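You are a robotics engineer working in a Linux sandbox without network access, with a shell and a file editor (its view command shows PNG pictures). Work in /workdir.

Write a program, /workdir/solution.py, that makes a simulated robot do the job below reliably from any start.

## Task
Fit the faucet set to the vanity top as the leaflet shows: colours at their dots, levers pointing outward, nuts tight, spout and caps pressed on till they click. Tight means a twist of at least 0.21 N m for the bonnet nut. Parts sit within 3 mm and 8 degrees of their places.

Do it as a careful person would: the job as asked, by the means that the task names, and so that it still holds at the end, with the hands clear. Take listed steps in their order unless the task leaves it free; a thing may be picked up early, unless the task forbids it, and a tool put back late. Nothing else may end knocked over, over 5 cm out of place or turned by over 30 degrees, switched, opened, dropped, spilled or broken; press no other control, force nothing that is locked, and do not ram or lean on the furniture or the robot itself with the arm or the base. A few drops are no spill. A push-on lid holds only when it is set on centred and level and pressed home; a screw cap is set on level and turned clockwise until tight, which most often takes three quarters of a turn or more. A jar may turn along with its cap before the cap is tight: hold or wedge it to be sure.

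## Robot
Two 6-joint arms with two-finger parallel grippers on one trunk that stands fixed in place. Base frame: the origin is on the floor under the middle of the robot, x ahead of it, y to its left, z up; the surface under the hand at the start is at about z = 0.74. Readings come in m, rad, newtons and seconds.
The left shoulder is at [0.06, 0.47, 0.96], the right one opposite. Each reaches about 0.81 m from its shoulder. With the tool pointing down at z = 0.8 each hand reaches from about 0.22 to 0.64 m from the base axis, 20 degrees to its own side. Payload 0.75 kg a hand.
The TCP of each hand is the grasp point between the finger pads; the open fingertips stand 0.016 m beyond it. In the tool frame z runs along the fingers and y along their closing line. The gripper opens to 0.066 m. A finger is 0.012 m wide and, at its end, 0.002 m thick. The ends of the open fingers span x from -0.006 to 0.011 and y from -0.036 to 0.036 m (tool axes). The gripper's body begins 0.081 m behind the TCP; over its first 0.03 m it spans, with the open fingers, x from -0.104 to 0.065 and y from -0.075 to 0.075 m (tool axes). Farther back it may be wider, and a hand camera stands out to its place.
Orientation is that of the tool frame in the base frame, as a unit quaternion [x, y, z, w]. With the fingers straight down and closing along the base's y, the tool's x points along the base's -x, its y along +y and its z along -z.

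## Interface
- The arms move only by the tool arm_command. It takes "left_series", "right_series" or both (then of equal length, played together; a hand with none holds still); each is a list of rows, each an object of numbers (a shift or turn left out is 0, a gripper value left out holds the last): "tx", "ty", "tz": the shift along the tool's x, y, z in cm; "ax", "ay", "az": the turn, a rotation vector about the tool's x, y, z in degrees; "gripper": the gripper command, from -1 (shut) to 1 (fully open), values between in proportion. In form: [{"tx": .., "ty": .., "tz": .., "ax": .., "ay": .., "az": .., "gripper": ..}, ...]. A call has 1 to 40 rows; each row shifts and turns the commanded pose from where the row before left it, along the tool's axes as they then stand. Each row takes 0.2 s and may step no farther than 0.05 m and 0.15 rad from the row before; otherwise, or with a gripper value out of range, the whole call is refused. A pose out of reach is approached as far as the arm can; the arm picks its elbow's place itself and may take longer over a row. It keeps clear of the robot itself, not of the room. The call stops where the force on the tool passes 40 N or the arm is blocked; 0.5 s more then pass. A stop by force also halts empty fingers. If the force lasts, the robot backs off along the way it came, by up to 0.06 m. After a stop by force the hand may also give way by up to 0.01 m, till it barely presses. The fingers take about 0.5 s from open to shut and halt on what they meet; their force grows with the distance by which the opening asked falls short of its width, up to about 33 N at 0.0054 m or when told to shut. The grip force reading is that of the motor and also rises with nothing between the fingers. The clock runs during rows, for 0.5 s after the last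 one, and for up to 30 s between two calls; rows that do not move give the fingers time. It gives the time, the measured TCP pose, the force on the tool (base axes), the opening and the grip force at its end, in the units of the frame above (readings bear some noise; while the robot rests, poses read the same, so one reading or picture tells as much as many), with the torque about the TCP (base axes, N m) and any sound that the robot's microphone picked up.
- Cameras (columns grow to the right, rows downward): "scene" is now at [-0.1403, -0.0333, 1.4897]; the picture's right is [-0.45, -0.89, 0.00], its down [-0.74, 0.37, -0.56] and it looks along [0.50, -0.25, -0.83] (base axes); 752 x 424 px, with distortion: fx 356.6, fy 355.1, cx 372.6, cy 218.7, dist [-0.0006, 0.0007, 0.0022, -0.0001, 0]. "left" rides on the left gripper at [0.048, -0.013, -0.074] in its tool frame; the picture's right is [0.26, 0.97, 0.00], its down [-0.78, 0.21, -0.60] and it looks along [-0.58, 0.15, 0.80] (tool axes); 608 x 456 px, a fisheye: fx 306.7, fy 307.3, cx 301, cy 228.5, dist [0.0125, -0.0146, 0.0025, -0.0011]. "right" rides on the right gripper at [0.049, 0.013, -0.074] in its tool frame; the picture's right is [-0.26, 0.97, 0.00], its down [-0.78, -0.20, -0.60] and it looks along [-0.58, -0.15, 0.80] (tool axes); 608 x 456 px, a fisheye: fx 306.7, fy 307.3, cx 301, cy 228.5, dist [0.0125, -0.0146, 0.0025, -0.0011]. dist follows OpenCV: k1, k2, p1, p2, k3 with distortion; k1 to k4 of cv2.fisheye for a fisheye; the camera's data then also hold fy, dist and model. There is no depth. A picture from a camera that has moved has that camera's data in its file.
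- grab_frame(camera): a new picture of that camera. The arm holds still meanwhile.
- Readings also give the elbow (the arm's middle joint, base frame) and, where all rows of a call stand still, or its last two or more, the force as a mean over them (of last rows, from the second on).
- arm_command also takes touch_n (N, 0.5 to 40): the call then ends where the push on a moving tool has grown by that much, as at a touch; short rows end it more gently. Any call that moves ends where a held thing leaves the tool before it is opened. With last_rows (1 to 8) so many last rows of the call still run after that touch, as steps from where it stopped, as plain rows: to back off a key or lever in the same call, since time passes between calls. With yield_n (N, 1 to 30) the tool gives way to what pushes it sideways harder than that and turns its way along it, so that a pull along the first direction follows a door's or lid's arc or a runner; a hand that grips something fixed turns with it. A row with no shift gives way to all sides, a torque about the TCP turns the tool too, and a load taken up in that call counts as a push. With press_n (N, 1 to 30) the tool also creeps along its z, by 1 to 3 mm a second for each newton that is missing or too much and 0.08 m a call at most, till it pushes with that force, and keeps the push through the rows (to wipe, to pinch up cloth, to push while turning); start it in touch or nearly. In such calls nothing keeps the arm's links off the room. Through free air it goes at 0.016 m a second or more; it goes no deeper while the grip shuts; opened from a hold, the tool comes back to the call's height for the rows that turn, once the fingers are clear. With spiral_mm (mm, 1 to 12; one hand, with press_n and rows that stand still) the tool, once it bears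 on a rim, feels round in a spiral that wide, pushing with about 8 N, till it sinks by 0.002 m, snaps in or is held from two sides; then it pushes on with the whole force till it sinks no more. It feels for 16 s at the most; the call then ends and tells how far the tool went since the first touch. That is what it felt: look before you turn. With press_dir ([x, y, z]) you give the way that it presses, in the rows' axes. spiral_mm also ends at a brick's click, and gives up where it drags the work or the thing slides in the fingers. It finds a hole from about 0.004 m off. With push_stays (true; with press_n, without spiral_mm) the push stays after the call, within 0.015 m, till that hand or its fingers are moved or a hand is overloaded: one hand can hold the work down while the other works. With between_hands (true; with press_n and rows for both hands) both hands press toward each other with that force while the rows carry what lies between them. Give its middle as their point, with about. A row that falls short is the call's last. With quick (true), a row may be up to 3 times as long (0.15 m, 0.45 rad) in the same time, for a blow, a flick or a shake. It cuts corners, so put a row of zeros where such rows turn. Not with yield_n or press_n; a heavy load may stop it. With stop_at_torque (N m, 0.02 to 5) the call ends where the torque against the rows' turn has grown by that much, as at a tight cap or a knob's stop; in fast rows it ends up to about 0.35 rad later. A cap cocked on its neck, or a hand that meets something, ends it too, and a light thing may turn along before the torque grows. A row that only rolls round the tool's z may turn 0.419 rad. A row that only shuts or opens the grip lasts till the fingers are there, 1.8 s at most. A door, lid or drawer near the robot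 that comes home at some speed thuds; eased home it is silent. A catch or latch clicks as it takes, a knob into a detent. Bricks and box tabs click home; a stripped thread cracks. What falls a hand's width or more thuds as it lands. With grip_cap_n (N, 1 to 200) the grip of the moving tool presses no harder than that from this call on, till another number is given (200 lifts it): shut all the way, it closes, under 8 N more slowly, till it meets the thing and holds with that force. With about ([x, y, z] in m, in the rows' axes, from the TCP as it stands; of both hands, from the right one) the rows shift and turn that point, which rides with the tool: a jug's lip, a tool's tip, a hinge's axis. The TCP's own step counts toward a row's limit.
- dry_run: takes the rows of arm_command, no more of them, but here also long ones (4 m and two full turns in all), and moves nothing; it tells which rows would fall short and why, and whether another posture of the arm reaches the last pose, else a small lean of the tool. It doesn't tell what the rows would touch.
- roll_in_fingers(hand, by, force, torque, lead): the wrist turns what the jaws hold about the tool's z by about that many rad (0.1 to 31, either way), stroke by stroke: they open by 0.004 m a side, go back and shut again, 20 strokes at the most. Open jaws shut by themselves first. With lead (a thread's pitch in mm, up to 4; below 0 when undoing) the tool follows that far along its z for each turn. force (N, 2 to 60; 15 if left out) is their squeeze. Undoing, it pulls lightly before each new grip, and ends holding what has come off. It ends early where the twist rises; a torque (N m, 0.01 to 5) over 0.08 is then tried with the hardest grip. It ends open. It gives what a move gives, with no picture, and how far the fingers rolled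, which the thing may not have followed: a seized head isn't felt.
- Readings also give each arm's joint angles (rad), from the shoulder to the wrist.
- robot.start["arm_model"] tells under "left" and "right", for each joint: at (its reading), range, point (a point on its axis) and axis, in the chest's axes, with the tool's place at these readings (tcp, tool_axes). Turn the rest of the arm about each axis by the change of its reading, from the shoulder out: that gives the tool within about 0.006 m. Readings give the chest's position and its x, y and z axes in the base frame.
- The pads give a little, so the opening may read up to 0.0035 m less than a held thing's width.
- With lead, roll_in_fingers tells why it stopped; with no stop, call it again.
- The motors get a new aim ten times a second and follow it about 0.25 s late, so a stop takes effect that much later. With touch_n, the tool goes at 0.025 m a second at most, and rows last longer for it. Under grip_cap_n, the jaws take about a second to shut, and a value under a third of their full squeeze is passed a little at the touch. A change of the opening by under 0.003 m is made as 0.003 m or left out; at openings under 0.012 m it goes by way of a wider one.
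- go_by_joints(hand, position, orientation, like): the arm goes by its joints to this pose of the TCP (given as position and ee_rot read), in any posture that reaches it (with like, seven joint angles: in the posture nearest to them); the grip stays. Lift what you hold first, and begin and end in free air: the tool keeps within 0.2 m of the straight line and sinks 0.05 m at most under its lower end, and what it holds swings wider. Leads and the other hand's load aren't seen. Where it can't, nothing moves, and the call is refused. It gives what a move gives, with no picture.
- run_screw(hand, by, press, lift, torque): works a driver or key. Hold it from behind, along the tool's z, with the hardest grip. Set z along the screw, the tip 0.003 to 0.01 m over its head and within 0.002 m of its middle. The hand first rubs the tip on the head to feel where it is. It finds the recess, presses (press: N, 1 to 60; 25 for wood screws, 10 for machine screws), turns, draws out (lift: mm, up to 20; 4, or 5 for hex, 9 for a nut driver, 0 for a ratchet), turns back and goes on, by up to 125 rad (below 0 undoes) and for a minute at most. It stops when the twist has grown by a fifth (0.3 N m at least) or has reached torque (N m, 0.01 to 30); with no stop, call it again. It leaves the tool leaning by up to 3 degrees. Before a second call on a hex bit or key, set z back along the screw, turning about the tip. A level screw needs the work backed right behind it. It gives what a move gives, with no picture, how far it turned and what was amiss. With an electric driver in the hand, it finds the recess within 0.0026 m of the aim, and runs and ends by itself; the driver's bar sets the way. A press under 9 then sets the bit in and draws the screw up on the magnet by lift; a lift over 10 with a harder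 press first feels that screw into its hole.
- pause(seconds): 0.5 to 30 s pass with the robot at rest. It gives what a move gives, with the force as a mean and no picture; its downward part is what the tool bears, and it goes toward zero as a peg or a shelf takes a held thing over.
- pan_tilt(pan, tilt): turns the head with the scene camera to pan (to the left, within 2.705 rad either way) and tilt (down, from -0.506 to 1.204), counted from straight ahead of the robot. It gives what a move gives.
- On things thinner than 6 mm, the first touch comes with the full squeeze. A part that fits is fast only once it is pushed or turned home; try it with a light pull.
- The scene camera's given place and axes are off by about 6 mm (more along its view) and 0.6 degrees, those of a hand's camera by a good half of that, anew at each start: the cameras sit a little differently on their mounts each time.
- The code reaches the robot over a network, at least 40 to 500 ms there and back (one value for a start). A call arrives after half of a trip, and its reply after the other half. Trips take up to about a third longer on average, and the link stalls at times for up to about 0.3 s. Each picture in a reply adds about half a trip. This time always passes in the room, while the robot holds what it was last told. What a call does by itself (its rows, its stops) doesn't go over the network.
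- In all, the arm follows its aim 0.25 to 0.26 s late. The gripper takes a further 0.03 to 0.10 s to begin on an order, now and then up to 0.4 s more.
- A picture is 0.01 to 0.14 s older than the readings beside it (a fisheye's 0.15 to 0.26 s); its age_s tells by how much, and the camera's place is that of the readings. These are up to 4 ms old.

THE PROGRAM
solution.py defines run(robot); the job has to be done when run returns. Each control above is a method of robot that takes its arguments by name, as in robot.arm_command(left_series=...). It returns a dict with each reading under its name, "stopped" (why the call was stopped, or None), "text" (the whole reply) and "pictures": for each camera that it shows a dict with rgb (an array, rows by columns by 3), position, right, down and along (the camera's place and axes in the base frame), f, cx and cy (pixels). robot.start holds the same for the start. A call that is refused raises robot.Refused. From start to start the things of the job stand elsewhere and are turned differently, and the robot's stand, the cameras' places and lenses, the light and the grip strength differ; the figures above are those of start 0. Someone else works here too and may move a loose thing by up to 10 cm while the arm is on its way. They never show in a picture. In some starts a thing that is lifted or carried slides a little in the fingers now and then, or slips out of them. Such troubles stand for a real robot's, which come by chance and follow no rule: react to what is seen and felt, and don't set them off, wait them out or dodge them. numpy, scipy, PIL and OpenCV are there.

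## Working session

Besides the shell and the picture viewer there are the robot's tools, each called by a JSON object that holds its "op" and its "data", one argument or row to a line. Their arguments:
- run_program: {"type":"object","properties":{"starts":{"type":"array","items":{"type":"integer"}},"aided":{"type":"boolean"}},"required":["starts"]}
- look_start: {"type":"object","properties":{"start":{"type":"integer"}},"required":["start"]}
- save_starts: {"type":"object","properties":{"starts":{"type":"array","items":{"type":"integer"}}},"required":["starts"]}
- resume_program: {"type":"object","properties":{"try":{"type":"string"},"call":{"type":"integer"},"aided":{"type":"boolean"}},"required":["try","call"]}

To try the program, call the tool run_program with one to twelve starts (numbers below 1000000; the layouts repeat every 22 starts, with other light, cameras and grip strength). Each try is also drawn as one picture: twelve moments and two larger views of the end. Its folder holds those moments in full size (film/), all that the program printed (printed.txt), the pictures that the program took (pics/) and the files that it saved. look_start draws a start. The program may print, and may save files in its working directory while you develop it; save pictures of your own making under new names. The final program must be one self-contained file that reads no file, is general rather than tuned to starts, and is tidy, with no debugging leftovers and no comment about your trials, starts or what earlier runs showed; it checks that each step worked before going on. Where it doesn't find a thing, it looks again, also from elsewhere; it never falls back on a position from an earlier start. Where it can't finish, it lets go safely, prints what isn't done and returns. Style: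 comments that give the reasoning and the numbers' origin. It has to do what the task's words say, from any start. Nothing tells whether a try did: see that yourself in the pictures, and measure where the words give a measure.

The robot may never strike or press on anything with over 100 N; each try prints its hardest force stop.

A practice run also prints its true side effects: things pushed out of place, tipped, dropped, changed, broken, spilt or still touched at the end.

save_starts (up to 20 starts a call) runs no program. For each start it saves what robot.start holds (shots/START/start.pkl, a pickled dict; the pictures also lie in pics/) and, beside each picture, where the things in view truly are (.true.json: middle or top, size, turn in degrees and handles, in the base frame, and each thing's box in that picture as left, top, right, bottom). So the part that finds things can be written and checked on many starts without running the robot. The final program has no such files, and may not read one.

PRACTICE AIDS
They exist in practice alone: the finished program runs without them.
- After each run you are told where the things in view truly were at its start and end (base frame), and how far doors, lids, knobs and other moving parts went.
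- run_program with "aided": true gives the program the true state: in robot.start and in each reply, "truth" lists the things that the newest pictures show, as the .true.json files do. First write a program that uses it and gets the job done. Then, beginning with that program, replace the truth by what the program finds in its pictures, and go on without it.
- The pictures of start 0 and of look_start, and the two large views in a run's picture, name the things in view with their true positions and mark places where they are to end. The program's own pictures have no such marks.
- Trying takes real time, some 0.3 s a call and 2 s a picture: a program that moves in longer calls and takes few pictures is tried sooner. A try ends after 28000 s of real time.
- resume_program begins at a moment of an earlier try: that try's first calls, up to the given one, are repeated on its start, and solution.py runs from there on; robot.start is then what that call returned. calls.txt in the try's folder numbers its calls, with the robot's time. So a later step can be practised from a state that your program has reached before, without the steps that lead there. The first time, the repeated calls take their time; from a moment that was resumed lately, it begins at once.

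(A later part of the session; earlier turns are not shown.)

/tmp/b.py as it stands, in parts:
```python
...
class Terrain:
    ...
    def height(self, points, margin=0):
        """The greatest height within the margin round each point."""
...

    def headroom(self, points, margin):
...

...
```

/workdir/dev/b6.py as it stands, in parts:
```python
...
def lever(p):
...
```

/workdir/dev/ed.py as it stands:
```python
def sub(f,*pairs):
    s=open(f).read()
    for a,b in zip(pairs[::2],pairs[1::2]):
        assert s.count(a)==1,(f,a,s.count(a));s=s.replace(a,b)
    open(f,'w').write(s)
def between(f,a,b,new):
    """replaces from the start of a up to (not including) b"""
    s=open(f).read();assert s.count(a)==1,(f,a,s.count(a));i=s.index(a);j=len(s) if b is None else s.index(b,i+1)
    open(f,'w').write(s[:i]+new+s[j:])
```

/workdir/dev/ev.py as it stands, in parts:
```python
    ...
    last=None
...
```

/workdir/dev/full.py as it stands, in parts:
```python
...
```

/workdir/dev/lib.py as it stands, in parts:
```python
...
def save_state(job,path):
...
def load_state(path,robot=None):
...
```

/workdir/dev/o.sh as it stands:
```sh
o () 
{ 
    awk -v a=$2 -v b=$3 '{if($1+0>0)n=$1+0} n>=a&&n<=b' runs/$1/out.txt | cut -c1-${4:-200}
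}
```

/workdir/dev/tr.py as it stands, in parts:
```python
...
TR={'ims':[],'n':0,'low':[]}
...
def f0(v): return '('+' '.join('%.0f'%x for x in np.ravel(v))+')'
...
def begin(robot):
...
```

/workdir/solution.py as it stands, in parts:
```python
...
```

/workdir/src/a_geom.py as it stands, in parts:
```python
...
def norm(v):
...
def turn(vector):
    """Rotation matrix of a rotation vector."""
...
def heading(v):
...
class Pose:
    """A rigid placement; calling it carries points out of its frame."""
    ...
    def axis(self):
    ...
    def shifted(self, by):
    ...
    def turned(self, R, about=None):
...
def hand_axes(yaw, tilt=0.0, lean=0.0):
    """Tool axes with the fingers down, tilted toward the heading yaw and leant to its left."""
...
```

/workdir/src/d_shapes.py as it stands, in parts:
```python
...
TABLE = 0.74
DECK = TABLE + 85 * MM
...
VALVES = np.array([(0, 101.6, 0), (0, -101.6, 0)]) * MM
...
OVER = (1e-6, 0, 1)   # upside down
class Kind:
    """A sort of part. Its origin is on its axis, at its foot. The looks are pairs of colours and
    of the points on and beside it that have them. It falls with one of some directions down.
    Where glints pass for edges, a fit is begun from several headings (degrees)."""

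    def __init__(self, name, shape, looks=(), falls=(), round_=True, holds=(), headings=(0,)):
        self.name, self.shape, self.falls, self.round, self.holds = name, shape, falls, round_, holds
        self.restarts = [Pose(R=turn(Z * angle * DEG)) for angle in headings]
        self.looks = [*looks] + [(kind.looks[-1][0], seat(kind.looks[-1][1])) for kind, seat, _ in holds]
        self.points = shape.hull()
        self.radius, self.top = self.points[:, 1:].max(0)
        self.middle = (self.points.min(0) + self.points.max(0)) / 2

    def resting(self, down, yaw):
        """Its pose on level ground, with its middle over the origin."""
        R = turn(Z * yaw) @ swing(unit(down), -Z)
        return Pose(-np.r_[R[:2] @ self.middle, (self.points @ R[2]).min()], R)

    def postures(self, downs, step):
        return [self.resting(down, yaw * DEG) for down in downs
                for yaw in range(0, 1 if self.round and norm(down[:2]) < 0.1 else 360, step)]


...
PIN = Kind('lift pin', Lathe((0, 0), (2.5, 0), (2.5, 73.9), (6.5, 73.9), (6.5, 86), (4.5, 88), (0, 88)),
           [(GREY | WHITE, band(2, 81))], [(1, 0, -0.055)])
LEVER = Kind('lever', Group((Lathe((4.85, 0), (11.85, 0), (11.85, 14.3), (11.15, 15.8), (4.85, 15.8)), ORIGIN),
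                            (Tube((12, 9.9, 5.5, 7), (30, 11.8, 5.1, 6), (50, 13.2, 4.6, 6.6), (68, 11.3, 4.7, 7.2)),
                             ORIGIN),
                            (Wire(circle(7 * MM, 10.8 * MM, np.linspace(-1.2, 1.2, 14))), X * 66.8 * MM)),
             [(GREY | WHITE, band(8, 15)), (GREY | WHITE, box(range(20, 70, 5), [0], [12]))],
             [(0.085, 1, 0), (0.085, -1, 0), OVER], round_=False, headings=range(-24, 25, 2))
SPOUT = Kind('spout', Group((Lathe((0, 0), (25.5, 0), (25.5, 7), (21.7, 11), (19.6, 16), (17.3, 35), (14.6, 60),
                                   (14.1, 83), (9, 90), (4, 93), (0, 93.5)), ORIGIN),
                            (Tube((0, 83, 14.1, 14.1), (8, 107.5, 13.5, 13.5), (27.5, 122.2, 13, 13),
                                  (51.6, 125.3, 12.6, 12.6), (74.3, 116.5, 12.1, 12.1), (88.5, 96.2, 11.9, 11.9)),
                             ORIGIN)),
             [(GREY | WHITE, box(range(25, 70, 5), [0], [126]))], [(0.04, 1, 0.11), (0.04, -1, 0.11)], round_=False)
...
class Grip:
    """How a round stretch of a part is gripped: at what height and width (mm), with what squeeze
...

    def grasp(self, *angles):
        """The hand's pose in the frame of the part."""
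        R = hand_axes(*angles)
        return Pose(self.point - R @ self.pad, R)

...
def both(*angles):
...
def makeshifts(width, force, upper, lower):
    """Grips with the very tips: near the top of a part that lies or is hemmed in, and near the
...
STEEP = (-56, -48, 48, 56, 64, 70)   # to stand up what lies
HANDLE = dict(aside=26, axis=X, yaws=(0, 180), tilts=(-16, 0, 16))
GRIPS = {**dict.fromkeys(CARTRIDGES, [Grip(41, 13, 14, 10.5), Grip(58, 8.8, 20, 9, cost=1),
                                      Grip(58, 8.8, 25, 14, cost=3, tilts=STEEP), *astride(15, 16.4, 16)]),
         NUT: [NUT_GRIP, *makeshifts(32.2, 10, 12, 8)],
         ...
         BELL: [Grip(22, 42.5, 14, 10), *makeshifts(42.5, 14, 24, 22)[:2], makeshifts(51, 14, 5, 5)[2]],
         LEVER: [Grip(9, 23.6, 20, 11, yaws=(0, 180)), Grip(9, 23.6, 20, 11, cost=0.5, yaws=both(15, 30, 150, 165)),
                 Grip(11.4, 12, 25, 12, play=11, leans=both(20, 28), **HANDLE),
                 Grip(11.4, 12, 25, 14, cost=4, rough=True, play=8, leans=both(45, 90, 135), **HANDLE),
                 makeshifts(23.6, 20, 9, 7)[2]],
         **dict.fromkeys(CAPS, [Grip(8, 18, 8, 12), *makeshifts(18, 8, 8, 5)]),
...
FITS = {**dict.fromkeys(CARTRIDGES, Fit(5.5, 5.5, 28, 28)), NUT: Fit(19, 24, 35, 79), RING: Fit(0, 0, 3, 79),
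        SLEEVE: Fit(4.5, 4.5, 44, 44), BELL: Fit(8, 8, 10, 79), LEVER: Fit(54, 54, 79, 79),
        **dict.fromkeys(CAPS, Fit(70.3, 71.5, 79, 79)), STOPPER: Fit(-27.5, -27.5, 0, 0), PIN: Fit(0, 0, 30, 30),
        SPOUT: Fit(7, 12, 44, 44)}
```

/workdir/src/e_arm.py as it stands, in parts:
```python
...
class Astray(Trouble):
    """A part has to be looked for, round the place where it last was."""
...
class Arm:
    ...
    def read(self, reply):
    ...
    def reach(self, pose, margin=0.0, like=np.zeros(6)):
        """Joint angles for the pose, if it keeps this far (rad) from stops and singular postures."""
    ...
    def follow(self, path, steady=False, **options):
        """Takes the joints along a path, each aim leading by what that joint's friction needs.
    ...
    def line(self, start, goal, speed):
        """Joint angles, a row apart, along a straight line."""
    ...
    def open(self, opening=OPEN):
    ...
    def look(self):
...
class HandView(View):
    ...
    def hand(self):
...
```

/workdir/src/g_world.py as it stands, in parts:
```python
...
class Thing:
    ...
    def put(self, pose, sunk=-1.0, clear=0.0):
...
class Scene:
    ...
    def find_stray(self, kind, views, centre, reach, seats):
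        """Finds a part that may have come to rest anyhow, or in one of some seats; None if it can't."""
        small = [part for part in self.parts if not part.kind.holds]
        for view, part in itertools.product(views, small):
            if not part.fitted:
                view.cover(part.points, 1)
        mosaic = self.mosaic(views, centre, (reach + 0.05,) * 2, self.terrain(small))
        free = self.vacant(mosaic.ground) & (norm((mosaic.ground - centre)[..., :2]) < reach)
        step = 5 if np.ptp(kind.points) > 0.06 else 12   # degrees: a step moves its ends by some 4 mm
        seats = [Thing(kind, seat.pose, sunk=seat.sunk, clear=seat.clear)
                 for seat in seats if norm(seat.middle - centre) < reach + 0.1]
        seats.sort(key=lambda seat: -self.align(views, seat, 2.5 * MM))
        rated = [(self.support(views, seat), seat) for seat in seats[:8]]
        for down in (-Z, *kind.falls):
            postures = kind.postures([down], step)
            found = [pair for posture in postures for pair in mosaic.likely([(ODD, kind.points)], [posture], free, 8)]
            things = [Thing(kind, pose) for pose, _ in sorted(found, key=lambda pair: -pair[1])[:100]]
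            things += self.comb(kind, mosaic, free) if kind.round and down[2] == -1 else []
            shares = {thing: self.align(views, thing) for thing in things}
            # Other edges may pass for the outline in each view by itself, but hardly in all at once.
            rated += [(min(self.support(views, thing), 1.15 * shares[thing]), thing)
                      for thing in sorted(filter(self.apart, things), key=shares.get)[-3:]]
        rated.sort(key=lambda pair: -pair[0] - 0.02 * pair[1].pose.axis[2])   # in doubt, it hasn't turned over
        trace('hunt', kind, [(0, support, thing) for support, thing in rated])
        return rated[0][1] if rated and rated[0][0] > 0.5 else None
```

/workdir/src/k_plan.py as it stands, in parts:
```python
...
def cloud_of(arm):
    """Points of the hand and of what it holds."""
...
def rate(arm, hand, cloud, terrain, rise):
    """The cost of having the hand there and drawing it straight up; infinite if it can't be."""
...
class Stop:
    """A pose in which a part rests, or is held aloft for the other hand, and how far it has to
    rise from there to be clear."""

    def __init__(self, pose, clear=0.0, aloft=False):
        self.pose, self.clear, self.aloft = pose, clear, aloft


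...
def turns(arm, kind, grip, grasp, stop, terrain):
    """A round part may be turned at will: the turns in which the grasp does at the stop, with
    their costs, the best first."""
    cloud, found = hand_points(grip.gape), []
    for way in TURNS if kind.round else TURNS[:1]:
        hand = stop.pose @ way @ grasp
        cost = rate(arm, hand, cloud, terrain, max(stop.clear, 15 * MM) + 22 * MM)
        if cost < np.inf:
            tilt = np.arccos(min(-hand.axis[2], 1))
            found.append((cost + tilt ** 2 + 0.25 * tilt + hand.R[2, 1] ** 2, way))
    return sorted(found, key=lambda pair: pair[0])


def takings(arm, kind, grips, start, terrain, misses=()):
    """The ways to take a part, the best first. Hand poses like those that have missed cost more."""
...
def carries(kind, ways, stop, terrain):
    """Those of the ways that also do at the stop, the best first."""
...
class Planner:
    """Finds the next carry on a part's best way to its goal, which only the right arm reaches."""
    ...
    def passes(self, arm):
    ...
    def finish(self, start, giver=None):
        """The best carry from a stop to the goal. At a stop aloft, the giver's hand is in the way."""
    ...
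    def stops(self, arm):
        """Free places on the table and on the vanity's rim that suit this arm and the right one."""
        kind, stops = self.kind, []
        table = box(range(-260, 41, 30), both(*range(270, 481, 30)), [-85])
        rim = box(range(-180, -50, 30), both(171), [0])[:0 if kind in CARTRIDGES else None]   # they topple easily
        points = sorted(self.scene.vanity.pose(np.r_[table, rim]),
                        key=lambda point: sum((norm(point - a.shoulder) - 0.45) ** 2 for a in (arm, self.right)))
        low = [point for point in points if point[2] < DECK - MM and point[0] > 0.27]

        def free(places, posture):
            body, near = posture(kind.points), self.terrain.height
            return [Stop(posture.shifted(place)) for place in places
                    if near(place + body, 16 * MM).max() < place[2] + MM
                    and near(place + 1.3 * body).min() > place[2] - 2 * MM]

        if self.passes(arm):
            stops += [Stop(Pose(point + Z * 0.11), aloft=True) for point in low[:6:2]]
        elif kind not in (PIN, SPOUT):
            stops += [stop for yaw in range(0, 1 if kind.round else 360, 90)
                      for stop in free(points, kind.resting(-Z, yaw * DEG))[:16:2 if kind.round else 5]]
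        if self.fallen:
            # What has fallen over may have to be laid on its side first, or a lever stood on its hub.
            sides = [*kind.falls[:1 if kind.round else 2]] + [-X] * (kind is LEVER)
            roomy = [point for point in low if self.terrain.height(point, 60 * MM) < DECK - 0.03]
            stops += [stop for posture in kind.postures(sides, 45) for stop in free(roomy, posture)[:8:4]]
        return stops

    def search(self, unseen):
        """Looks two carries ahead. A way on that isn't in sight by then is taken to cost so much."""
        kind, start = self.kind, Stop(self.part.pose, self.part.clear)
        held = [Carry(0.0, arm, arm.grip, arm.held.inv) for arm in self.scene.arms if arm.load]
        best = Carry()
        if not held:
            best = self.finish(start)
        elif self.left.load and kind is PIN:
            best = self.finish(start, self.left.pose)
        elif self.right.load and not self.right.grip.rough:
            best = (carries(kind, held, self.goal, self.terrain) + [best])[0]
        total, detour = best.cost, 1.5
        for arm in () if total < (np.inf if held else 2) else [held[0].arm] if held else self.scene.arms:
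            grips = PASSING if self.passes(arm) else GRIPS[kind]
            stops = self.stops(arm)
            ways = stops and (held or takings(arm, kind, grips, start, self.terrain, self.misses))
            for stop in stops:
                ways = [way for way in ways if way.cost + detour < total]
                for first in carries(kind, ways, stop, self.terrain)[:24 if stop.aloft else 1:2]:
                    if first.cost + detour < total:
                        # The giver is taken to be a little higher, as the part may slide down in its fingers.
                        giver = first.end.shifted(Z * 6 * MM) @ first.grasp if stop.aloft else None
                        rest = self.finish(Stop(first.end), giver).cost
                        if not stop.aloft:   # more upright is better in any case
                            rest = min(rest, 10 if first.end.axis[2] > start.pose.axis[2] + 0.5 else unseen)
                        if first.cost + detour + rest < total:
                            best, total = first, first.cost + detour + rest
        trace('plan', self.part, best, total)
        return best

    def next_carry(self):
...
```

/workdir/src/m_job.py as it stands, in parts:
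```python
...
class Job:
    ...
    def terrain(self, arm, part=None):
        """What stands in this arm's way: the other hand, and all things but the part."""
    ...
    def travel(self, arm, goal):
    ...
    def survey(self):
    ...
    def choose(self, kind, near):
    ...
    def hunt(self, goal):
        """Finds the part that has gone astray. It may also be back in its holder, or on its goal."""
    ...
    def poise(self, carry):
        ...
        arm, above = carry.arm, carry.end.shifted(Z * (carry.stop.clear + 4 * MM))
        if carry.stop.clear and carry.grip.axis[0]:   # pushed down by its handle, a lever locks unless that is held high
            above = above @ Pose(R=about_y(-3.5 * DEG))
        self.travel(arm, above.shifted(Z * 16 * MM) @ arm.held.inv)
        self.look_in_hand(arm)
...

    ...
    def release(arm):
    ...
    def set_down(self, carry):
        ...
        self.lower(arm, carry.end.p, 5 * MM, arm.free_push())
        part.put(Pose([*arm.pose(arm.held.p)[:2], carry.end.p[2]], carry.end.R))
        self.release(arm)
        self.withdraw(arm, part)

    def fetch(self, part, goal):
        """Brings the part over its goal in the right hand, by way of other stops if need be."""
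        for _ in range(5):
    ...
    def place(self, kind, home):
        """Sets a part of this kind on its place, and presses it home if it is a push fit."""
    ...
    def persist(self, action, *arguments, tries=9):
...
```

```bash
cd /workdir; . dev/o.sh; o 039_start151 704 800 220 | grep -v vanity | head -30; grep -a -n "FAIL\|PLAN lever" runs/032_start83/out.txt | cut -c1-200 | head -20; ls runs | grep "03[5-7]"; sed -n 1,85p src/a_geom.py
```

```text
704   FAIL the lever slipped out of the fingers
Trying again, as the lever slipped out of the fingers.
713   hunt lever 0.00/0.52(613 -641 768 90) 0.00/0.50(610 -644 768 90) 0.00/0.50(611 -653 768 90)
719   hunt lever 0.00/0.57(598 -650 768 90) 0.00/0.56(596 -649 768 90) 0.00/0.42(609 -644 768 90)
719   sight lever 0.63/1.00 (1.0 2.7 -0.6)
719   sight lever 0.40/1.00 (-2.0 -2.2 1.0)
719   sight lever 0.47/1.00 (1.0 -0.9 -0.7)
719 PLAN lever (608 -619 770) cost (inf) t138 
719 PLAN lever (608 -619 770) cost (inf) t138 
719 PLAN lever (608 -619 770) cost (36.1) t139 right g4 tilt 90/-74 q (-0.3 1.0 0.8 0.0 1.3 -1.0) (-0.5 0.5 2.0 0.1 0.6 -0.2) to (428 -646 753)
722   sight lever 0.61/1.00 (-0.8 -0.3 -1.6)
726   ease (-0.9 0.1 0.3)2 728   shut 8.5 of 12.0 22.9
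732   hand 0.39/0.39 (4.0 0.2 16.9) d (0.6 0.2 2.5) rot (0.0 -2.9 0.6) w8.5
736   ease (-0.1 0.7 0.8)0  743   lower 5 free 0.4 max 1.2 (1.2 0.0 0.3)1 (0.7 0.0 -3.1)0 (1.1 -0.3 -3.9)3
743 PLAN lever (430 -647 753) cost (9.9) t144 right g4 tilt 0/45 q (-0.8 0.8 1.6 0.6 1.3 2.0) (-0.9 0.9 1.4 0.5 1.5 -1.1) to (336 -713 740)
747   sight lever 0.67/0.97 (-0.5 -2.1 -2.1)
756   shut 9.7 of 12.0 24.0
759   hand 0.51/0.84 (5.0 0.0 14.3) d (0.8 0.0 -1.3) rot (0.9 6.4 3.6) w9.7
763   ease (-0.2 -0.3 -0.0)1  769   lower 4 free 1.4 max 1.0 (0.1 -0.5 2.3)2 (-0.2 -0.0 0.1)2 (1.0 0.3 -0.4)5
769 PLAN lever (337 -712 740) cost (0.3) t150 right g0 tilt 0/0 q (-0.7 0.5 2.0 0.0 0.7 -0.7) (0.5 0.5 1.4 -0.0 1.2 -1.1) to (478 -251 879)
772   sight lever 0.63/1.00 (-0.0 -2.6 -0.7)
778   ease (1.2 -0.7 0.1)1 780   shut 22.9 of 23.6 17.4
783   hand 0.59/0.78 (4.9 0.1 8.9) d (-0.1 0.1 -2.2) rot (0.2 0.2 -1.5) w22.9
786   ease (-0.0 -1.0 0.9)1  795   lower 10 free 0.6 max 1.0 (0.2 -0.6 3.9)2 (0.3 -0.6 1.7)2 (0.3 -0.3 -0.3)4
89:512   FAIL the base ring is not where it was
154:735 PLAN lever (499 -521 757) cost (0.6) t84 right g0 tilt 0/0 q (-0.1 0.6 1.7 -0.1 0.8 1.5) (0.7 0.7 1.1 -0.1 1.3 -1.0) to (477 -144 879)
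179:802   FAIL the lever does not sit right
181:802 PLAN lever (478 -146 880) cost (0.6) t95 right g0 tilt 0/0 q (0.7 0.7 1.1 -0.1 1.4 -0.8) (0.7 0.7 1.1 -0.1 1.3 -1.0) to (477 -144 879)
184:814   FAIL the lever slipped out of the fingers
213:855 PLAN lever (516 -63 835) cost (inf) t249 
214:855 PLAN lever (516 -63 835) cost (inf) t250 
215:855 PLAN lever (516 -63 835) cost (35.7) t250 right g4 tilt -90/74 q (0.8 0.8 1.0 -0.1 1.1 -0.3) (-0.8 0.4 2.1 -0.1 0.5 0.1) to (328 -753 753)
221:880 PLAN lever (329 -754 753) cost (inf) t255 
222:880 PLAN lever (329 -754 753) cost (inf) t256 
223:880 PLAN lever (329 -754 753) cost (10.8) t258 right g4 tilt -22/-43 q (-0.3 0.6 2.2 -1.3 0.8 -2.0) (0.5 0.6 1.7 -0.6 1.5 0.5) to (388 -417 825)
225:884   FAIL the lever is not where it was
238:898 PLAN lever (349 -757 755) cost (18.0) t314 right g4 tilt -135/0 q (-0.9 0.5 2.4 -0.3 -0.7 0.0) (-1.0 0.8 1.5 0.3 1.5 0.3) to (310 -735 752)
244:921 PLAN lever (310 -735 752) cost (inf) t319 
245:921 PLAN lever (310 -735 752) cost (4.8) t320 right g0 tilt -32/0 q (-0.3 0.6 2.4 1.2 -1.0 -0.2) (0.1 0.5 1.7 -0.0 1.4 0.0) to (388 -417 825)
247:924   FAIL the lever is not where it was
260:936 PLAN lever (315 -693 755) cost (inf) t373 
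261:936 PLAN lever (315 -693 755) cost (inf) t374 
262:936 PLAN lever (315 -693 755) cost (inf) t374 
263:936   FAIL the lever lies where no hand can grip it
035_start130
036_start128
037_start115
import itertools
import re

import cv2
import numpy as np
from scipy.interpolate import CubicSpline
from scipy.linalg import block_diag
from scipy.spatial.transform import Rotation

MM = 0.001
DEG = np.pi / 180
EYE = np.eye(3)
X, Y, Z = EYE
ORIGIN = np.zeros(3)


# ---------------------------------------------------------------- geometry

def unit(v):
    v = np.asarray(v, float)
    return v / np.maximum(np.linalg.norm(v, axis=-1, keepdims=True), 1e-12)


def norm(v):
    return np.linalg.norm(v, axis=-1)


def turn(vector):
    """Rotation matrix of a rotation vector."""
    return cv2.Rodrigues(np.array(vector, float))[0]


def turn_of(matrix):
    return Rotation.from_matrix(matrix).as_rotvec()


def swing(a, b):
    """The shortest rotation that takes direction a to direction b."""
    axis = np.cross(a, b)
    return turn(unit(axis) * np.arctan2(norm(axis), np.dot(a, b)))


def heading(v):
    return np.arctan2(v[1], v[0])


class Pose:
    """A rigid placement; calling it carries points out of its frame."""

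    def __init__(self, p=(0, 0, 0), R=EYE):
        self.p, self.R = np.array(p, float), np.array(R, float)

    def __call__(self, points):
        return np.asarray(points, float) @ self.R.T + self.p

    def __matmul__(self, other):
        return Pose(self(other.p), self.R @ other.R)

    @property
    def inv(self):
        return Pose(-self.p @ self.R, self.R.T)

    @property
    def axis(self):
        return self.R[:, 2]

    def shifted(self, by):
        return Pose(self.p + by, self.R)

    def turned(self, R, about=None):
        about = self.p if about is None else about
        return Pose(about + R @ (self.p - about), R @ self.R)

    def nudged(self, twist):
        """Shifted by twist[:3] and turned by twist[3:], both in its own axes."""
        return self @ Pose(twist[:3], turn(twist[3:]))

    def twist_to(self, other):
        step = self.inv @ other
        return np.r_[step.p, turn_of(step.R)]


def hand_axes(yaw, tilt=0.0, lean=0.0):
    """Tool axes with the fingers down, tilted toward the heading yaw and leant to its left."""
    return turn(Z * yaw) @ turn(Y * (np.pi - tilt)) @ turn(X * -lean)
```

```bash
cd /workdir; python3 dev/ev.py 039_start151 lever 700 781; cat dev/s7.py; ls dev
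```

```text
700 (589 -639 766) t2 y-123 rel (-21 17 16) w39.0 F (-13 4 3)
703 (587 -637 765) t3 y-128 rel (-22 13 11) w22.9 F (17 -5 0)
704 (594 -644 768) t90 y-132 rel (-18 24 42) w0.0 F (2 -1 1)
706 (594 -644 768) t90 y-132 rel (-14 28 29) w40.0 F (5 -0 0)
708 (594 -644 768) t90 y-132 rel (-52 16 211) w66.0 F (13 -4 4)
723 (594 -644 768) t90 y-132 rel (7 4 49) w20.1 F (-1 -1 1)
728 (594 -641 768) t91 y-153 rel (5 2 8) w8.5 F (-2 0 1)
734 (400 -650 771) t88 y172 rel (6 2 9) w8.5 F (2 -1 4)
742 (399 -650 750) t90 y172 rel (8 3 13) w19.5 F (-2 0 -1)
744 (399 -650 750) t90 y172 rel (9 3 48) w66.0 F (2 -0 -0)
748 (399 -650 750) t90 y172 rel (-12 29 50) w20.4 F (-6 8 4)
754 (399 -650 750) t90 y172 rel (0 -1 16) w19.1 F (-8 7 12)
756 (401 -651 751) t102 y164 rel (0 -2 14) w9.7 F (-4 4 1)
758 (365 -709 768) t11 y2 rel (2 -3 15) w9.7 F (-7 9 5)
760 (365 -709 762) t8 y0 rel (1 -2 15) w9.7 F (7 -12 -9)
767 (368 -711 749) t11 y1 rel (2 -3 15) w9.6 F (-5 8 3)
768 (369 -712 746) t7 y3 rel (1 -6 16) w19.6 F (1 -0 -0)
769 (368 -707 746) t7 y6 rel (5 -23 38) w19.6 F (9 -10 -8)
770 (368 -707 746) t7 y6 rel (5 -23 38) w66.0 F (-3 3 1)
773 (368 -707 746) t7 y6 rel (-28 0 53) w39.0 F (1 -0 4)
780 (369 -708 746) t7 y7 rel (-26 0 9) w22.9 F (-1 0 1)
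781 (368 -707 780) t7 y7 rel (-25 1 9) w22.9 F (0 0 -8)
exec(open('/workdir/dev/lib.py').read());exec(open('/workdir/dev/tr.py').read())
class R: n=0
TR['r']=R;TR['go']=1;keep=lambda *a:0
def plan(job,part,kind,place,yaw=0.):
    job.scene.furniture[:1]=STAND;job.right.load=job.left.load=None
    fit=FITS[kind];home=job.scene.vanity.pose@Pose(place+Z*fit.home,turn(Z*yaw));g=Stop(home.shifted(Z*(fit.rest-fit.home)),fit.clear-fit.rest)
    try:
      for i in range(4):
        c=Planner(job.scene,part,g,[]).next_carry();part.put(c.end);print('    tilt %.0f'%(np.arccos(np.clip(c.end.axis[2],-1,1))/DEG))
        if c.stop is g: break
    except Trouble as e: print(e)
if __name__=='__main__':
  for f,kind,p in (('029_start22/done_275',NUT,(.204,-.528,.74)),('029_start30/done_434',RING,(.226,-.543,.74))):
    job=load_state(f'runs/{f}.pkl');plan(job,min(job.scene.parts,key=lambda t:norm(t.pose.p-p)),kind,VALVES[1])
  job,V=views_of('029_start42','done_743',[766,768,770]);part=min(job.scene.parts,key=lambda t:norm(t.pose.p-(.521,-.565,.757)));job.scene.parts.remove(part)
  t=job.scene.find_stray(LEVER,list(V.values()),np.array([.528,-.57,.766]),.04,[]);job.scene.enter(list(V.values()),t);print(t.middle*1000,np.arccos(t.pose.axis[2])/DEG)
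  p0=t.pose
  plan(job,t,LEVER,VALVES[0],np.pi/2)
  for down in LEVER.falls:
    print('fall',down);t.put(LEVER.resting(down,-1.3).shifted((.5,-.6,.7575)) if 0 else LEVER.resting(down,-1.3).shifted((.36,-.66,.74)));plan(job,t,LEVER,VALVES[0],np.pi/2)
__pycache__
a1.py
a10.py
a11.py
a2.py
a3.py
a4.py
a5.py
a6.py
a7.py
a8.py
a9.py
b1.py
b2.py
b3.py
b4.py
b5.py
b6.py
b7.py
b8.py
b9.py
ba.py
ba_007_start0.pkl
ba_007_start22.pkl
base.py
build.py
c1.py
c2.py
c3.py
cam.py
d1.py
d2.py
d3.py
d4.py
d5.py
d6.py
d7.py
e1.py
e2.py
e3.py
e4.py
e5.py
ed.py
ev.py
f.py
full.py
g1.py
g2.py
g3.py
g4.py
g5.py
g6.py
good_031.py
h1.py
h2.py
h3.py
h4.py
h5.py
h6.py
h7.py
hand021.pkl
job_011_start12.pkl
job_011_start18.pkl
job_021_start0.pkl
job_021_start1.pkl
job_021_start18.pkl
job_021_start4.pkl
kin.py
lib.py
mont.py
mounts.pkl
mv.py
n1.py
n10.py
n11.py
n2.py
n3.py
n4.py
n5.py
n6.py
n7.py
n8.py
n9.py
o.sh
obs022.pkl
poses0.pkl
rec.py
s1.py
s10.py
s2.py
s3.py
s4.py
s5.py
s6.py
s7.py
s8.py
s9.py
src_0500
st
t1.py
t2.py
t3.py
t4.py
t5.py
t6.py
t7.py
t8.py
t9.py
tr.py
truth.pkl
u1.py
u2.py
u3.py
u4.py
u5.py
u6.py
u7.py
u8.py
unused.py
v0.py
v1.py
```

```bash
cd /workdir; cp -r src dev/src_1430; cat > /tmp/e.py <<'E'
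exec(open('dev/ed.py').read())
sub('src/d_shapes.py','''    of the points on and beside it that have them. It falls with one of some directions down.
    Where glints pass for edges, a fit is begun from several headings (degrees)."""

    def __init__(self, name, shape, looks=(), falls=(), round_=True, holds=(), headings=(0,)):
        self.name, self.shape, self.falls, self.round, self.holds = name, shape, falls, round_, holds
''','''    of the points on and beside it that have them. It stands with one direction down, and falls
    with one of some others. Where glints pass for edges, a fit is begun from several headings (degrees)."""

    def __init__(self, name, shape, looks=(), falls=(), stands=-Z, round_=True, holds=(), headings=(0,)):
        self.name, self.shape, self.round, self.holds = name, shape, round_, holds
        self.stands, self.falls = stands, falls
''','''(0.085, -1, 0), OVER], round_=False''','''(0.085, -1, 0), OVER], (0.12, 0, -1), round_=False''',
'''HANDLE = dict(aside=26, axis=X, yaws=(0, 180), tilts=(-16, 0, 16))
''','''HANDLE = dict(aside=26, axis=X, yaws=(0, 180), tilts=(-16, 0, 16))
PIVOT = Grip(7, 23.6, 12, 13, cost=4, rough=True, yaws=(0, 180), tilts=both(124, 130, 135))   # on an upturned lever
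''','''play=8, leans=both(45, 90, 135), **HANDLE),
                 makeshifts(23.6, 20, 9, 7)[2]],''','''play=8, leans=(*both(45, 90), 180), **HANDLE), PIVOT],''')
sub('src/g_world.py','for down in (-Z, *kind.falls):','for down in (kind.stands, *kind.falls):')
sub('src/k_plan.py','''    """A pose in which a part rests, or is held aloft for the other hand, and how far it has to
    rise from there to be clear."""

    def __init__(self, pose, clear=0.0, aloft=False):
        self.pose, self.clear, self.aloft = pose, clear, aloft
''','''    """A pose in which a part rests, is held aloft for the other hand, or dangles on its tip; and
    how far it has to rise from there to be clear."""

    def __init__(self, pose, clear=0.0, aloft=False, dangling=False):
        self.pose, self.clear, self.aloft, self.dangling = pose, clear, aloft, dangling


def laid(lever):
    """No hand can turn a lever right over on the table. But if it dangles by its hub and is drawn
    backward on its tip, it pivots between the fingers and comes to lie like this."""
    flat = LEVER.resting(LEVER.stands, heading(lever.R[:, 1]) - np.pi / 2)
    return Pose([*(lever(PIVOT.point) - 85 * MM * flat.R[:, 0])[:2], TABLE + flat.p[2]], flat.R)


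def laying(hand, lever):
    """The hand's poses for that: level at first, lest the tip dig in, and ever more upright."""
    hub = lever(PIVOT.point)
    way = laid(lever)(PIVOT.point) - hub + Z * 4 * MM
    return [hand.turned(turn(lever.R[:, 1] * 35 * DEG * s), hub).shifted(way * [s, s, s * s])
            for s in np.linspace(0, 1, 16)]
''','''        if cost < np.inf:
            tilt =''','''        if cost < np.inf and stop.dangling:
            cost = max(rate(arm, pose, cloud, terrain, 30 * MM) for pose in laying(hand, stop.pose))
        if cost < np.inf:
            tilt =''')
between('src/k_plan.py','''        def free(places, posture):''','''    def search(''','''        roomy = [point for point in low if self.terrain.height(point, 60 * MM) < DECK - 0.03]

        def free(places, posture, **how):
            body, near = posture(kind.points), self.terrain.height
            if how:
                body = np.r_[body, laid(posture)(kind.points)]
            return [Stop(posture.shifted(place), **how) for place in places
                    if near(place + body, 16 * MM).max() < place[2] + MM
                    and near(place + 1.3 * body).min() > place[2] - 2 * MM]

        def lying(downs, **how):
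            return [stop for posture in kind.postures(downs, 45) for stop in free(roomy, posture, **how)[:8:4]]

        if self.passes(arm):
            return [Stop(Pose(point + Z * 0.11), aloft=True) for point in low[:6:2]]
        if kind is LEVER and self.part.pose.axis[2] < -0.7:   # it may first have to go where its hub can be gripped
            return lying([(0.91, 0, -0.41)], dangling=True) + [
                stop for stop in lying([OVER])
                if any(way.cost < PIVOT.cost + 3 for way in takings(arm, kind, [PIVOT], stop, self.terrain))]
        yaws = () if kind in (PIN, SPOUT) else range(0, 1 if kind.round else 360, 90)
        stops = [stop for yaw in yaws
                 for stop in free(points, kind.resting(kind.stands, yaw * DEG))[:16:2 if kind.round else 5]]
        # What has fallen over may have to be laid on its side elsewhere first.
        return stops + lying(kind.falls[:1 if kind.round else 2] if self.fallen else ())

''')
sub('src/k_plan.py','''        kind, stops = self.kind, []
''','''        kind = self.kind
''','''point[0] > 0.27]

        roomy''','''point[0] > 0.27]
        roomy''','rest = self.finish(Stop(first.end), giver).cost','rest = self.finish(Stop(laid(first.end) if stop.dangling else first.end), giver).cost')
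sub('src/m_job.py','''        part.put(Pose([*arm.pose(arm.held.p)[:2], carry.end.p[2]], carry.end.R))
        self.release(arm)
''','''        part.put(Pose([*arm.pose(arm.held.p)[:2], carry.end.p[2]], carry.end.R))
        if carry.stop.dangling:
            poses, part.pose = laying(arm.pose, arm.pose @ arm.held), laid(arm.pose @ arm.held)
            arm.follow([q for start, end in zip(poses, poses[1:]) for q in arm.line(start, end, 0.06)])
        self.release(arm)
''','''        if carry.stop.clear and carry.grip.axis[0]:   # pushed down by its handle, a lever locks unless that is held high
''','''        if carry.stop.clear and carry.grip.axis[0]:   # pushed down by its handle, a lever locks unless that is high
''')
E
python3 /tmp/e.py; cat > dev/u9.py <<'E'
exec(open('/workdir/dev/lib.py').read());exec(open('/workdir/dev/tr.py').read())
class R: n=0
TR['r']=R;_t=trace
def trace(w,*a):
    if a[2]<1e9 and V: _t(w,*a)
def solve(job,part):
    fit=FITS[LEVER];home=job.scene.vanity.pose@Pose(VALVES[1]+Z*fit.home,turn(-Z*np.pi/2));g=Stop(home,fit.clear-fit.rest);out=''
    try:
        for k in range(5):
            c=Planner(job.scene,part,g,[]).next_carry();part.put(laid(c.end) if c.stop.dangling else c.end)
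            out+='G' if c.stop is g else 'D' if c.stop.dangling else 'USO'[int(round(1-c.end.axis[2]))]
            if c.stop is g: break
    except Trouble: out+='X'
    return out
job=load_state('runs/039_start146/done_948.pkl');part=next(p for p in job.scene.parts if p.kind is LEVER and not p.fitted);p0=part.pose.p
V=1;part.put(LEVER.resting(OVER,168*DEG+np.pi).shifted(np.array([.689,-.424,.74])));print(part.pose.p,part.pose.R[:,0]);print(solve(job,part))
V=0;rng=np.random.default_rng(0);T=job.scene.terrain([part])
for down in LEVER.falls[1:]:
  for i in range(10):
    while True:
        pose=LEVER.resting(down,rng.uniform(0,6.28)).shifted(np.r_[(.58,-.52)+rng.uniform(-.15,.15,2),0]);h=T.height(pose(LEVER.points),3*MM)
        if np.ptp(h)<.001 and h.max()<.83: break
    part.put(pose.shifted(Z*h.max()));t=time.process_time();print(f0(part.middle*1000),solve(job,part),'%.0f'%(time.process_time()-t),end='; ',flush=True)
  print()
E
python3 dev/u9.py
```

```text
[ 0.72 -0.43  0.76] [-0.98  0.21 -0.  ]
0 PLAN lever (719 -430 758) cost (36.6) t3 right g4 tilt -164/0 q (0.1 1.1 0.7 -0.1 1.0 0.3) (-0.1 0.5 2.1 -0.5 0.4 1.1) to (468 -553 758)
0 PLAN lever (468 -553 758) cost (35.5) t5 right g4 tilt 180/0 q (-0.2 0.5 1.9 0.0 0.7 0.6) (-0.1 0.5 1.9 0.0 0.7 -0.2) to (477 -531 758)
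0 PLAN lever (477 -531 758) cost (35.5) t8 right g4 tilt 180/0 q (-0.1 0.5 1.9 0.0 0.7 -0.2) (-0.1 0.5 1.9 0.0 0.7 -0.2) to (477 -531 758)
0 PLAN lever (477 -531 758) cost (35.5) t11 right g4 tilt 180/0 q (-0.1 0.5 1.9 0.0 0.7 -0.2) (-0.1 0.5 1.9 0.0 0.7 -0.2) to (477 -531 758)
0 PLAN lever (477 -531 758) cost (35.5) t13 right g4 tilt 180/0 q (-0.1 0.5 1.9 0.0 0.7 -0.2) (-0.1 0.5 1.9 0.0 0.7 -0.2) to (477 -531 758)
OOOOO
(649 -507 768) SSSSS 9; (545 -371 835) SSSSS 9; (531 -553 750) UG 2; (498 -483 750) UG 2; (475 -535 750) UG 3; (520 -468 750) SSSSS 12; (619 -392 750) SUG 6; (568 -443 750) UG 3; (589 -434 750) X 2; (464 -451 750) UG 3; 
(512 -459 749) DG 2; (708 -446 749) X 2; (488 -512 749) DG 1; (457 -375 834) DG 2; (580 -447 749) OOOOO 13; (456 -551 749) OOOOO 14; (525 -457 749) DG 1; (664 -524 767) OOOOO 12; (676 -375 749) X 1; (581 -444 749) OODG 4; 
```

```bash
cd /workdir; cat > /tmp/e.py <<'E'
exec(open('dev/ed.py').read())
between('src/k_plan.py','''        if self.passes(arm):
            return [Stop(Pose''','''    def search(''','''        def leads_on(stop):
            ways = takings(arm, kind, GRIPS[kind], stop, self.terrain)
            return any(way.cost < 8 for onward in stops for way in carries(kind, ways, onward, self.terrain))

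        if self.passes(arm):
            return [Stop(Pose(point + Z * 0.11), aloft=True) for point in low[:6:2]]
        yaws = () if kind in (PIN, SPOUT) else range(0, 1 if kind.round else 360, 90)
        stops = [stop for yaw in yaws
                 for stop in free(points, kind.resting(kind.stands, yaw * DEG))[:16:2 if kind.round else 5]]
        sides = kind.falls[:1 if kind.round else 2] * int(self.fallen)
        if kind is LEVER and self.part.pose.axis[2] < -0.7:
            stops, sides = lying([(0.91, 0, -0.41)], dangling=True), [OVER]
        # What has fallen over may first have to be laid where the hand gets at it better.
        return stops + [stop for stop in lying(sides) if kind is not LEVER or leads_on(stop)]

''')
E
python3 /tmp/e.py; python3 dev/u9.py
```

```text
[ 0.72 -0.43  0.76] [-0.98  0.21 -0.  ]
0 PLAN lever (719 -430 758) cost (36.8) t7 right g4 tilt -164/0 q (0.1 1.1 0.7 -0.1 1.0 0.3) (-0.1 0.6 1.8 -0.3 0.9 2.4) to (424 -553 758)
0 PLAN lever (424 -553 758) cost (9.5) t10 right g4 tilt -135/0 q (-0.6 0.6 2.2 1.3 0.8 -2.6) (-0.8 1.1 1.1 0.7 1.9 0.6) to (416 -672 803)
0 PLAN lever (416 -750 741) cost (0.4) t11 right g0 tilt -8/0 q (-0.7 0.7 1.6 0.0 0.9 0.8) (0.4 0.6 1.2 -0.1 1.4 -1.2) to (527 -303 879)
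ODG
(649 -507 768) SUG 22; (545 -371 835) SUG 19; (531 -553 750) UG 9; (498 -483 750) UG 8; (475 -535 750) UG 10; (520 -468 750) SUG 20; (619 -392 750) SUG 17; (568 -443 750) UG 6; (589 -434 750) X 10; (464 -451 750) UG 6; 
(512 -459 749) DG 2; (708 -446 749) X 5; (488 -512 749) DG 2; (457 -375 834) DG 2; (580 -447 749) ODG 8; (456 -551 749) ODG 8; (525 -457 749) DG 2; (664 -524 767) ODG 6; (676 -375 749) X 5; (581 -444 749) ODG 8; 
```

```bash
cd /workdir; cat > /tmp/e.py <<'E'
exec(open('dev/ed.py').read())
sub('src/d_shapes.py','''    def grasp(self, *angles):
        """The hand's pose in the frame of the part."""
        R = hand_axes(*angles)
''','''    def grasp(self, yaw, tilt, lean=0.0):
        """The hand's pose in the frame of the part. On a handle, it leans about that."""
        R = turn(X * lean) @ hand_axes(yaw, tilt) if self.axis[0] else hand_axes(yaw, tilt, lean)
''','yaws=(0, 180), tilts=(-16, 0, 16))','yaws=(0, 180))','play=11, leans=both(20, 28)','play=11, tilts=(-16, 0, 16), leans=both(20, 28)',
'''play=8, leans=(*both(45, 90), 180), **HANDLE), PIVOT],''','''play=8, tilts=range(-32, 33, 16),
                      leans=range(45, 316, 15), **HANDLE), PIVOT],''')
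E
python3 /tmp/e.py; python3 dev/u9.py
cat > dev/drop.py <<'E'
exec(open('/workdir/dev/full.py').read())
def tr(p,name):
    T=[t for t in TR['r'].last.get('truth',[]) if name in t['name']]
    return '; '.join('%s t%s y%s'%(f0(np.array(t['centre'])*1000),t['tilt'],t['yaw']) for t in T if norm(np.array(t['centre'][:2])-p[:2])<.06)
def run(robot):
    robot,st=begin(robot);rng=np.random.default_rng(st);TR['maxfail']=25
    try:
        job=Job(robot);job.survey();TR['go']=1;save_state(job,'done_%d.pkl'%robot.n);sc=job.scene;arm=job.right
        fit=FITS[LEVER];goal=Stop(sc.vanity.pose@Pose(VALVES[1]+Z*fit.home,turn(-Z*np.pi/2)),fit.clear-fit.rest)
        def get():
            part=arm.load or (job.hunt(goal) if job.astray else S[0])
            if part is not S[0]:
                print(robot.n,'  FOUND',f0(part.middle*1000),'t%.0f'%(np.arccos(part.pose.axis[2])/DEG),'|',tr(part.middle,'lever'));save_state(job,'done_%d.pkl'%robot.n)
            S[0]=part;job.fetch(part,goal);arm.look()
            print(robot.n,'  OVER',f0(arm.pose(arm.held(LEVER.middle))*1000),'|',tr(arm.pose(arm.held(LEVER.middle)),'lever'))
        S=[job.choose(LEVER,goal.pose.p)]
        while robot.n<560:
            job.misses=[];job.persist(get,tries=4);part=S[0];T=sc.terrain([part])
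            for _ in range(3000):
                p=np.r_[sc.vanity.pose((rng.uniform(-.15,.15),rng.uniform(-.45,-.25),0))[:2],0];p[2]=T.height(p)
                hand=Pose(p+Z*.09,hand_axes(rng.uniform(-2,2),rng.uniform(-.9,.9),rng.choice([-1,1])*rng.uniform(.9,1.35)));q=arm.reach(hand,.2)
                if p[0]>.3 and T.height(p,.06)<.79 and q is not None and abs(q[3])<1.3 and T.headroom(hand(cloud_of(arm)),.02)>.012 and (hand@arm.held).axis[2]<.3: break
            job.travel(arm,hand);arm.load=None;arm.open();job.astray=Astray(part,arm.pose.p,'x');sc.parts.remove(part);print(robot.n,'  DROP')
    except Exception: trace('fail');traceback.print_exc(limit=-3,file=sys.stdout)
E
cp dev/drop.py solution.py
```

```text
[ 0.72 -0.43  0.76] [-0.98  0.21 -0.  ]
0 PLAN lever (719 -430 758) cost (36.8) t11 right g4 tilt -164/-0 q (0.1 1.1 0.7 -0.1 1.0 0.3) (-0.1 0.6 1.8 -0.3 0.9 2.4) to (424 -553 758)
0 PLAN lever (424 -553 758) cost (9.5) t14 right g4 tilt -135/0 q (-0.6 0.6 2.2 1.3 0.8 -2.6) (-0.8 1.1 1.1 0.7 1.9 0.6) to (416 -672 803)
0 PLAN lever (416 -750 741) cost (0.4) t14 right g0 tilt -8/0 q (-0.7 0.7 1.6 0.0 0.9 0.8) (0.4 0.6 1.2 -0.1 1.4 -1.2) to (527 -303 879)
ODG
(649 -507 768) SUG 26; (545 -371 835) SUG 25; (531 -553 750) SUG 36; (498 -483 750) UG 13; (475 -535 750) SUG 36; (520 -468 750) SUG 31; (619 -392 750) SUG 39; (568 -443 750) UG 9; (589 -434 750) SUG 22; (464 -451 750) UG 10; 
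(512 -459 749) DG 4; (708 -446 749) ODG 13; (488 -512 749) DG 4; (457 -375 834) DG 4; (580 -447 749) ODG 11; (456 -551 749) ODG 14; (525 -457 749) DG 5; (664 -524 767) ODG 16; (676 -375 749) X 11; (581 -444 749) ODG 16; 
```

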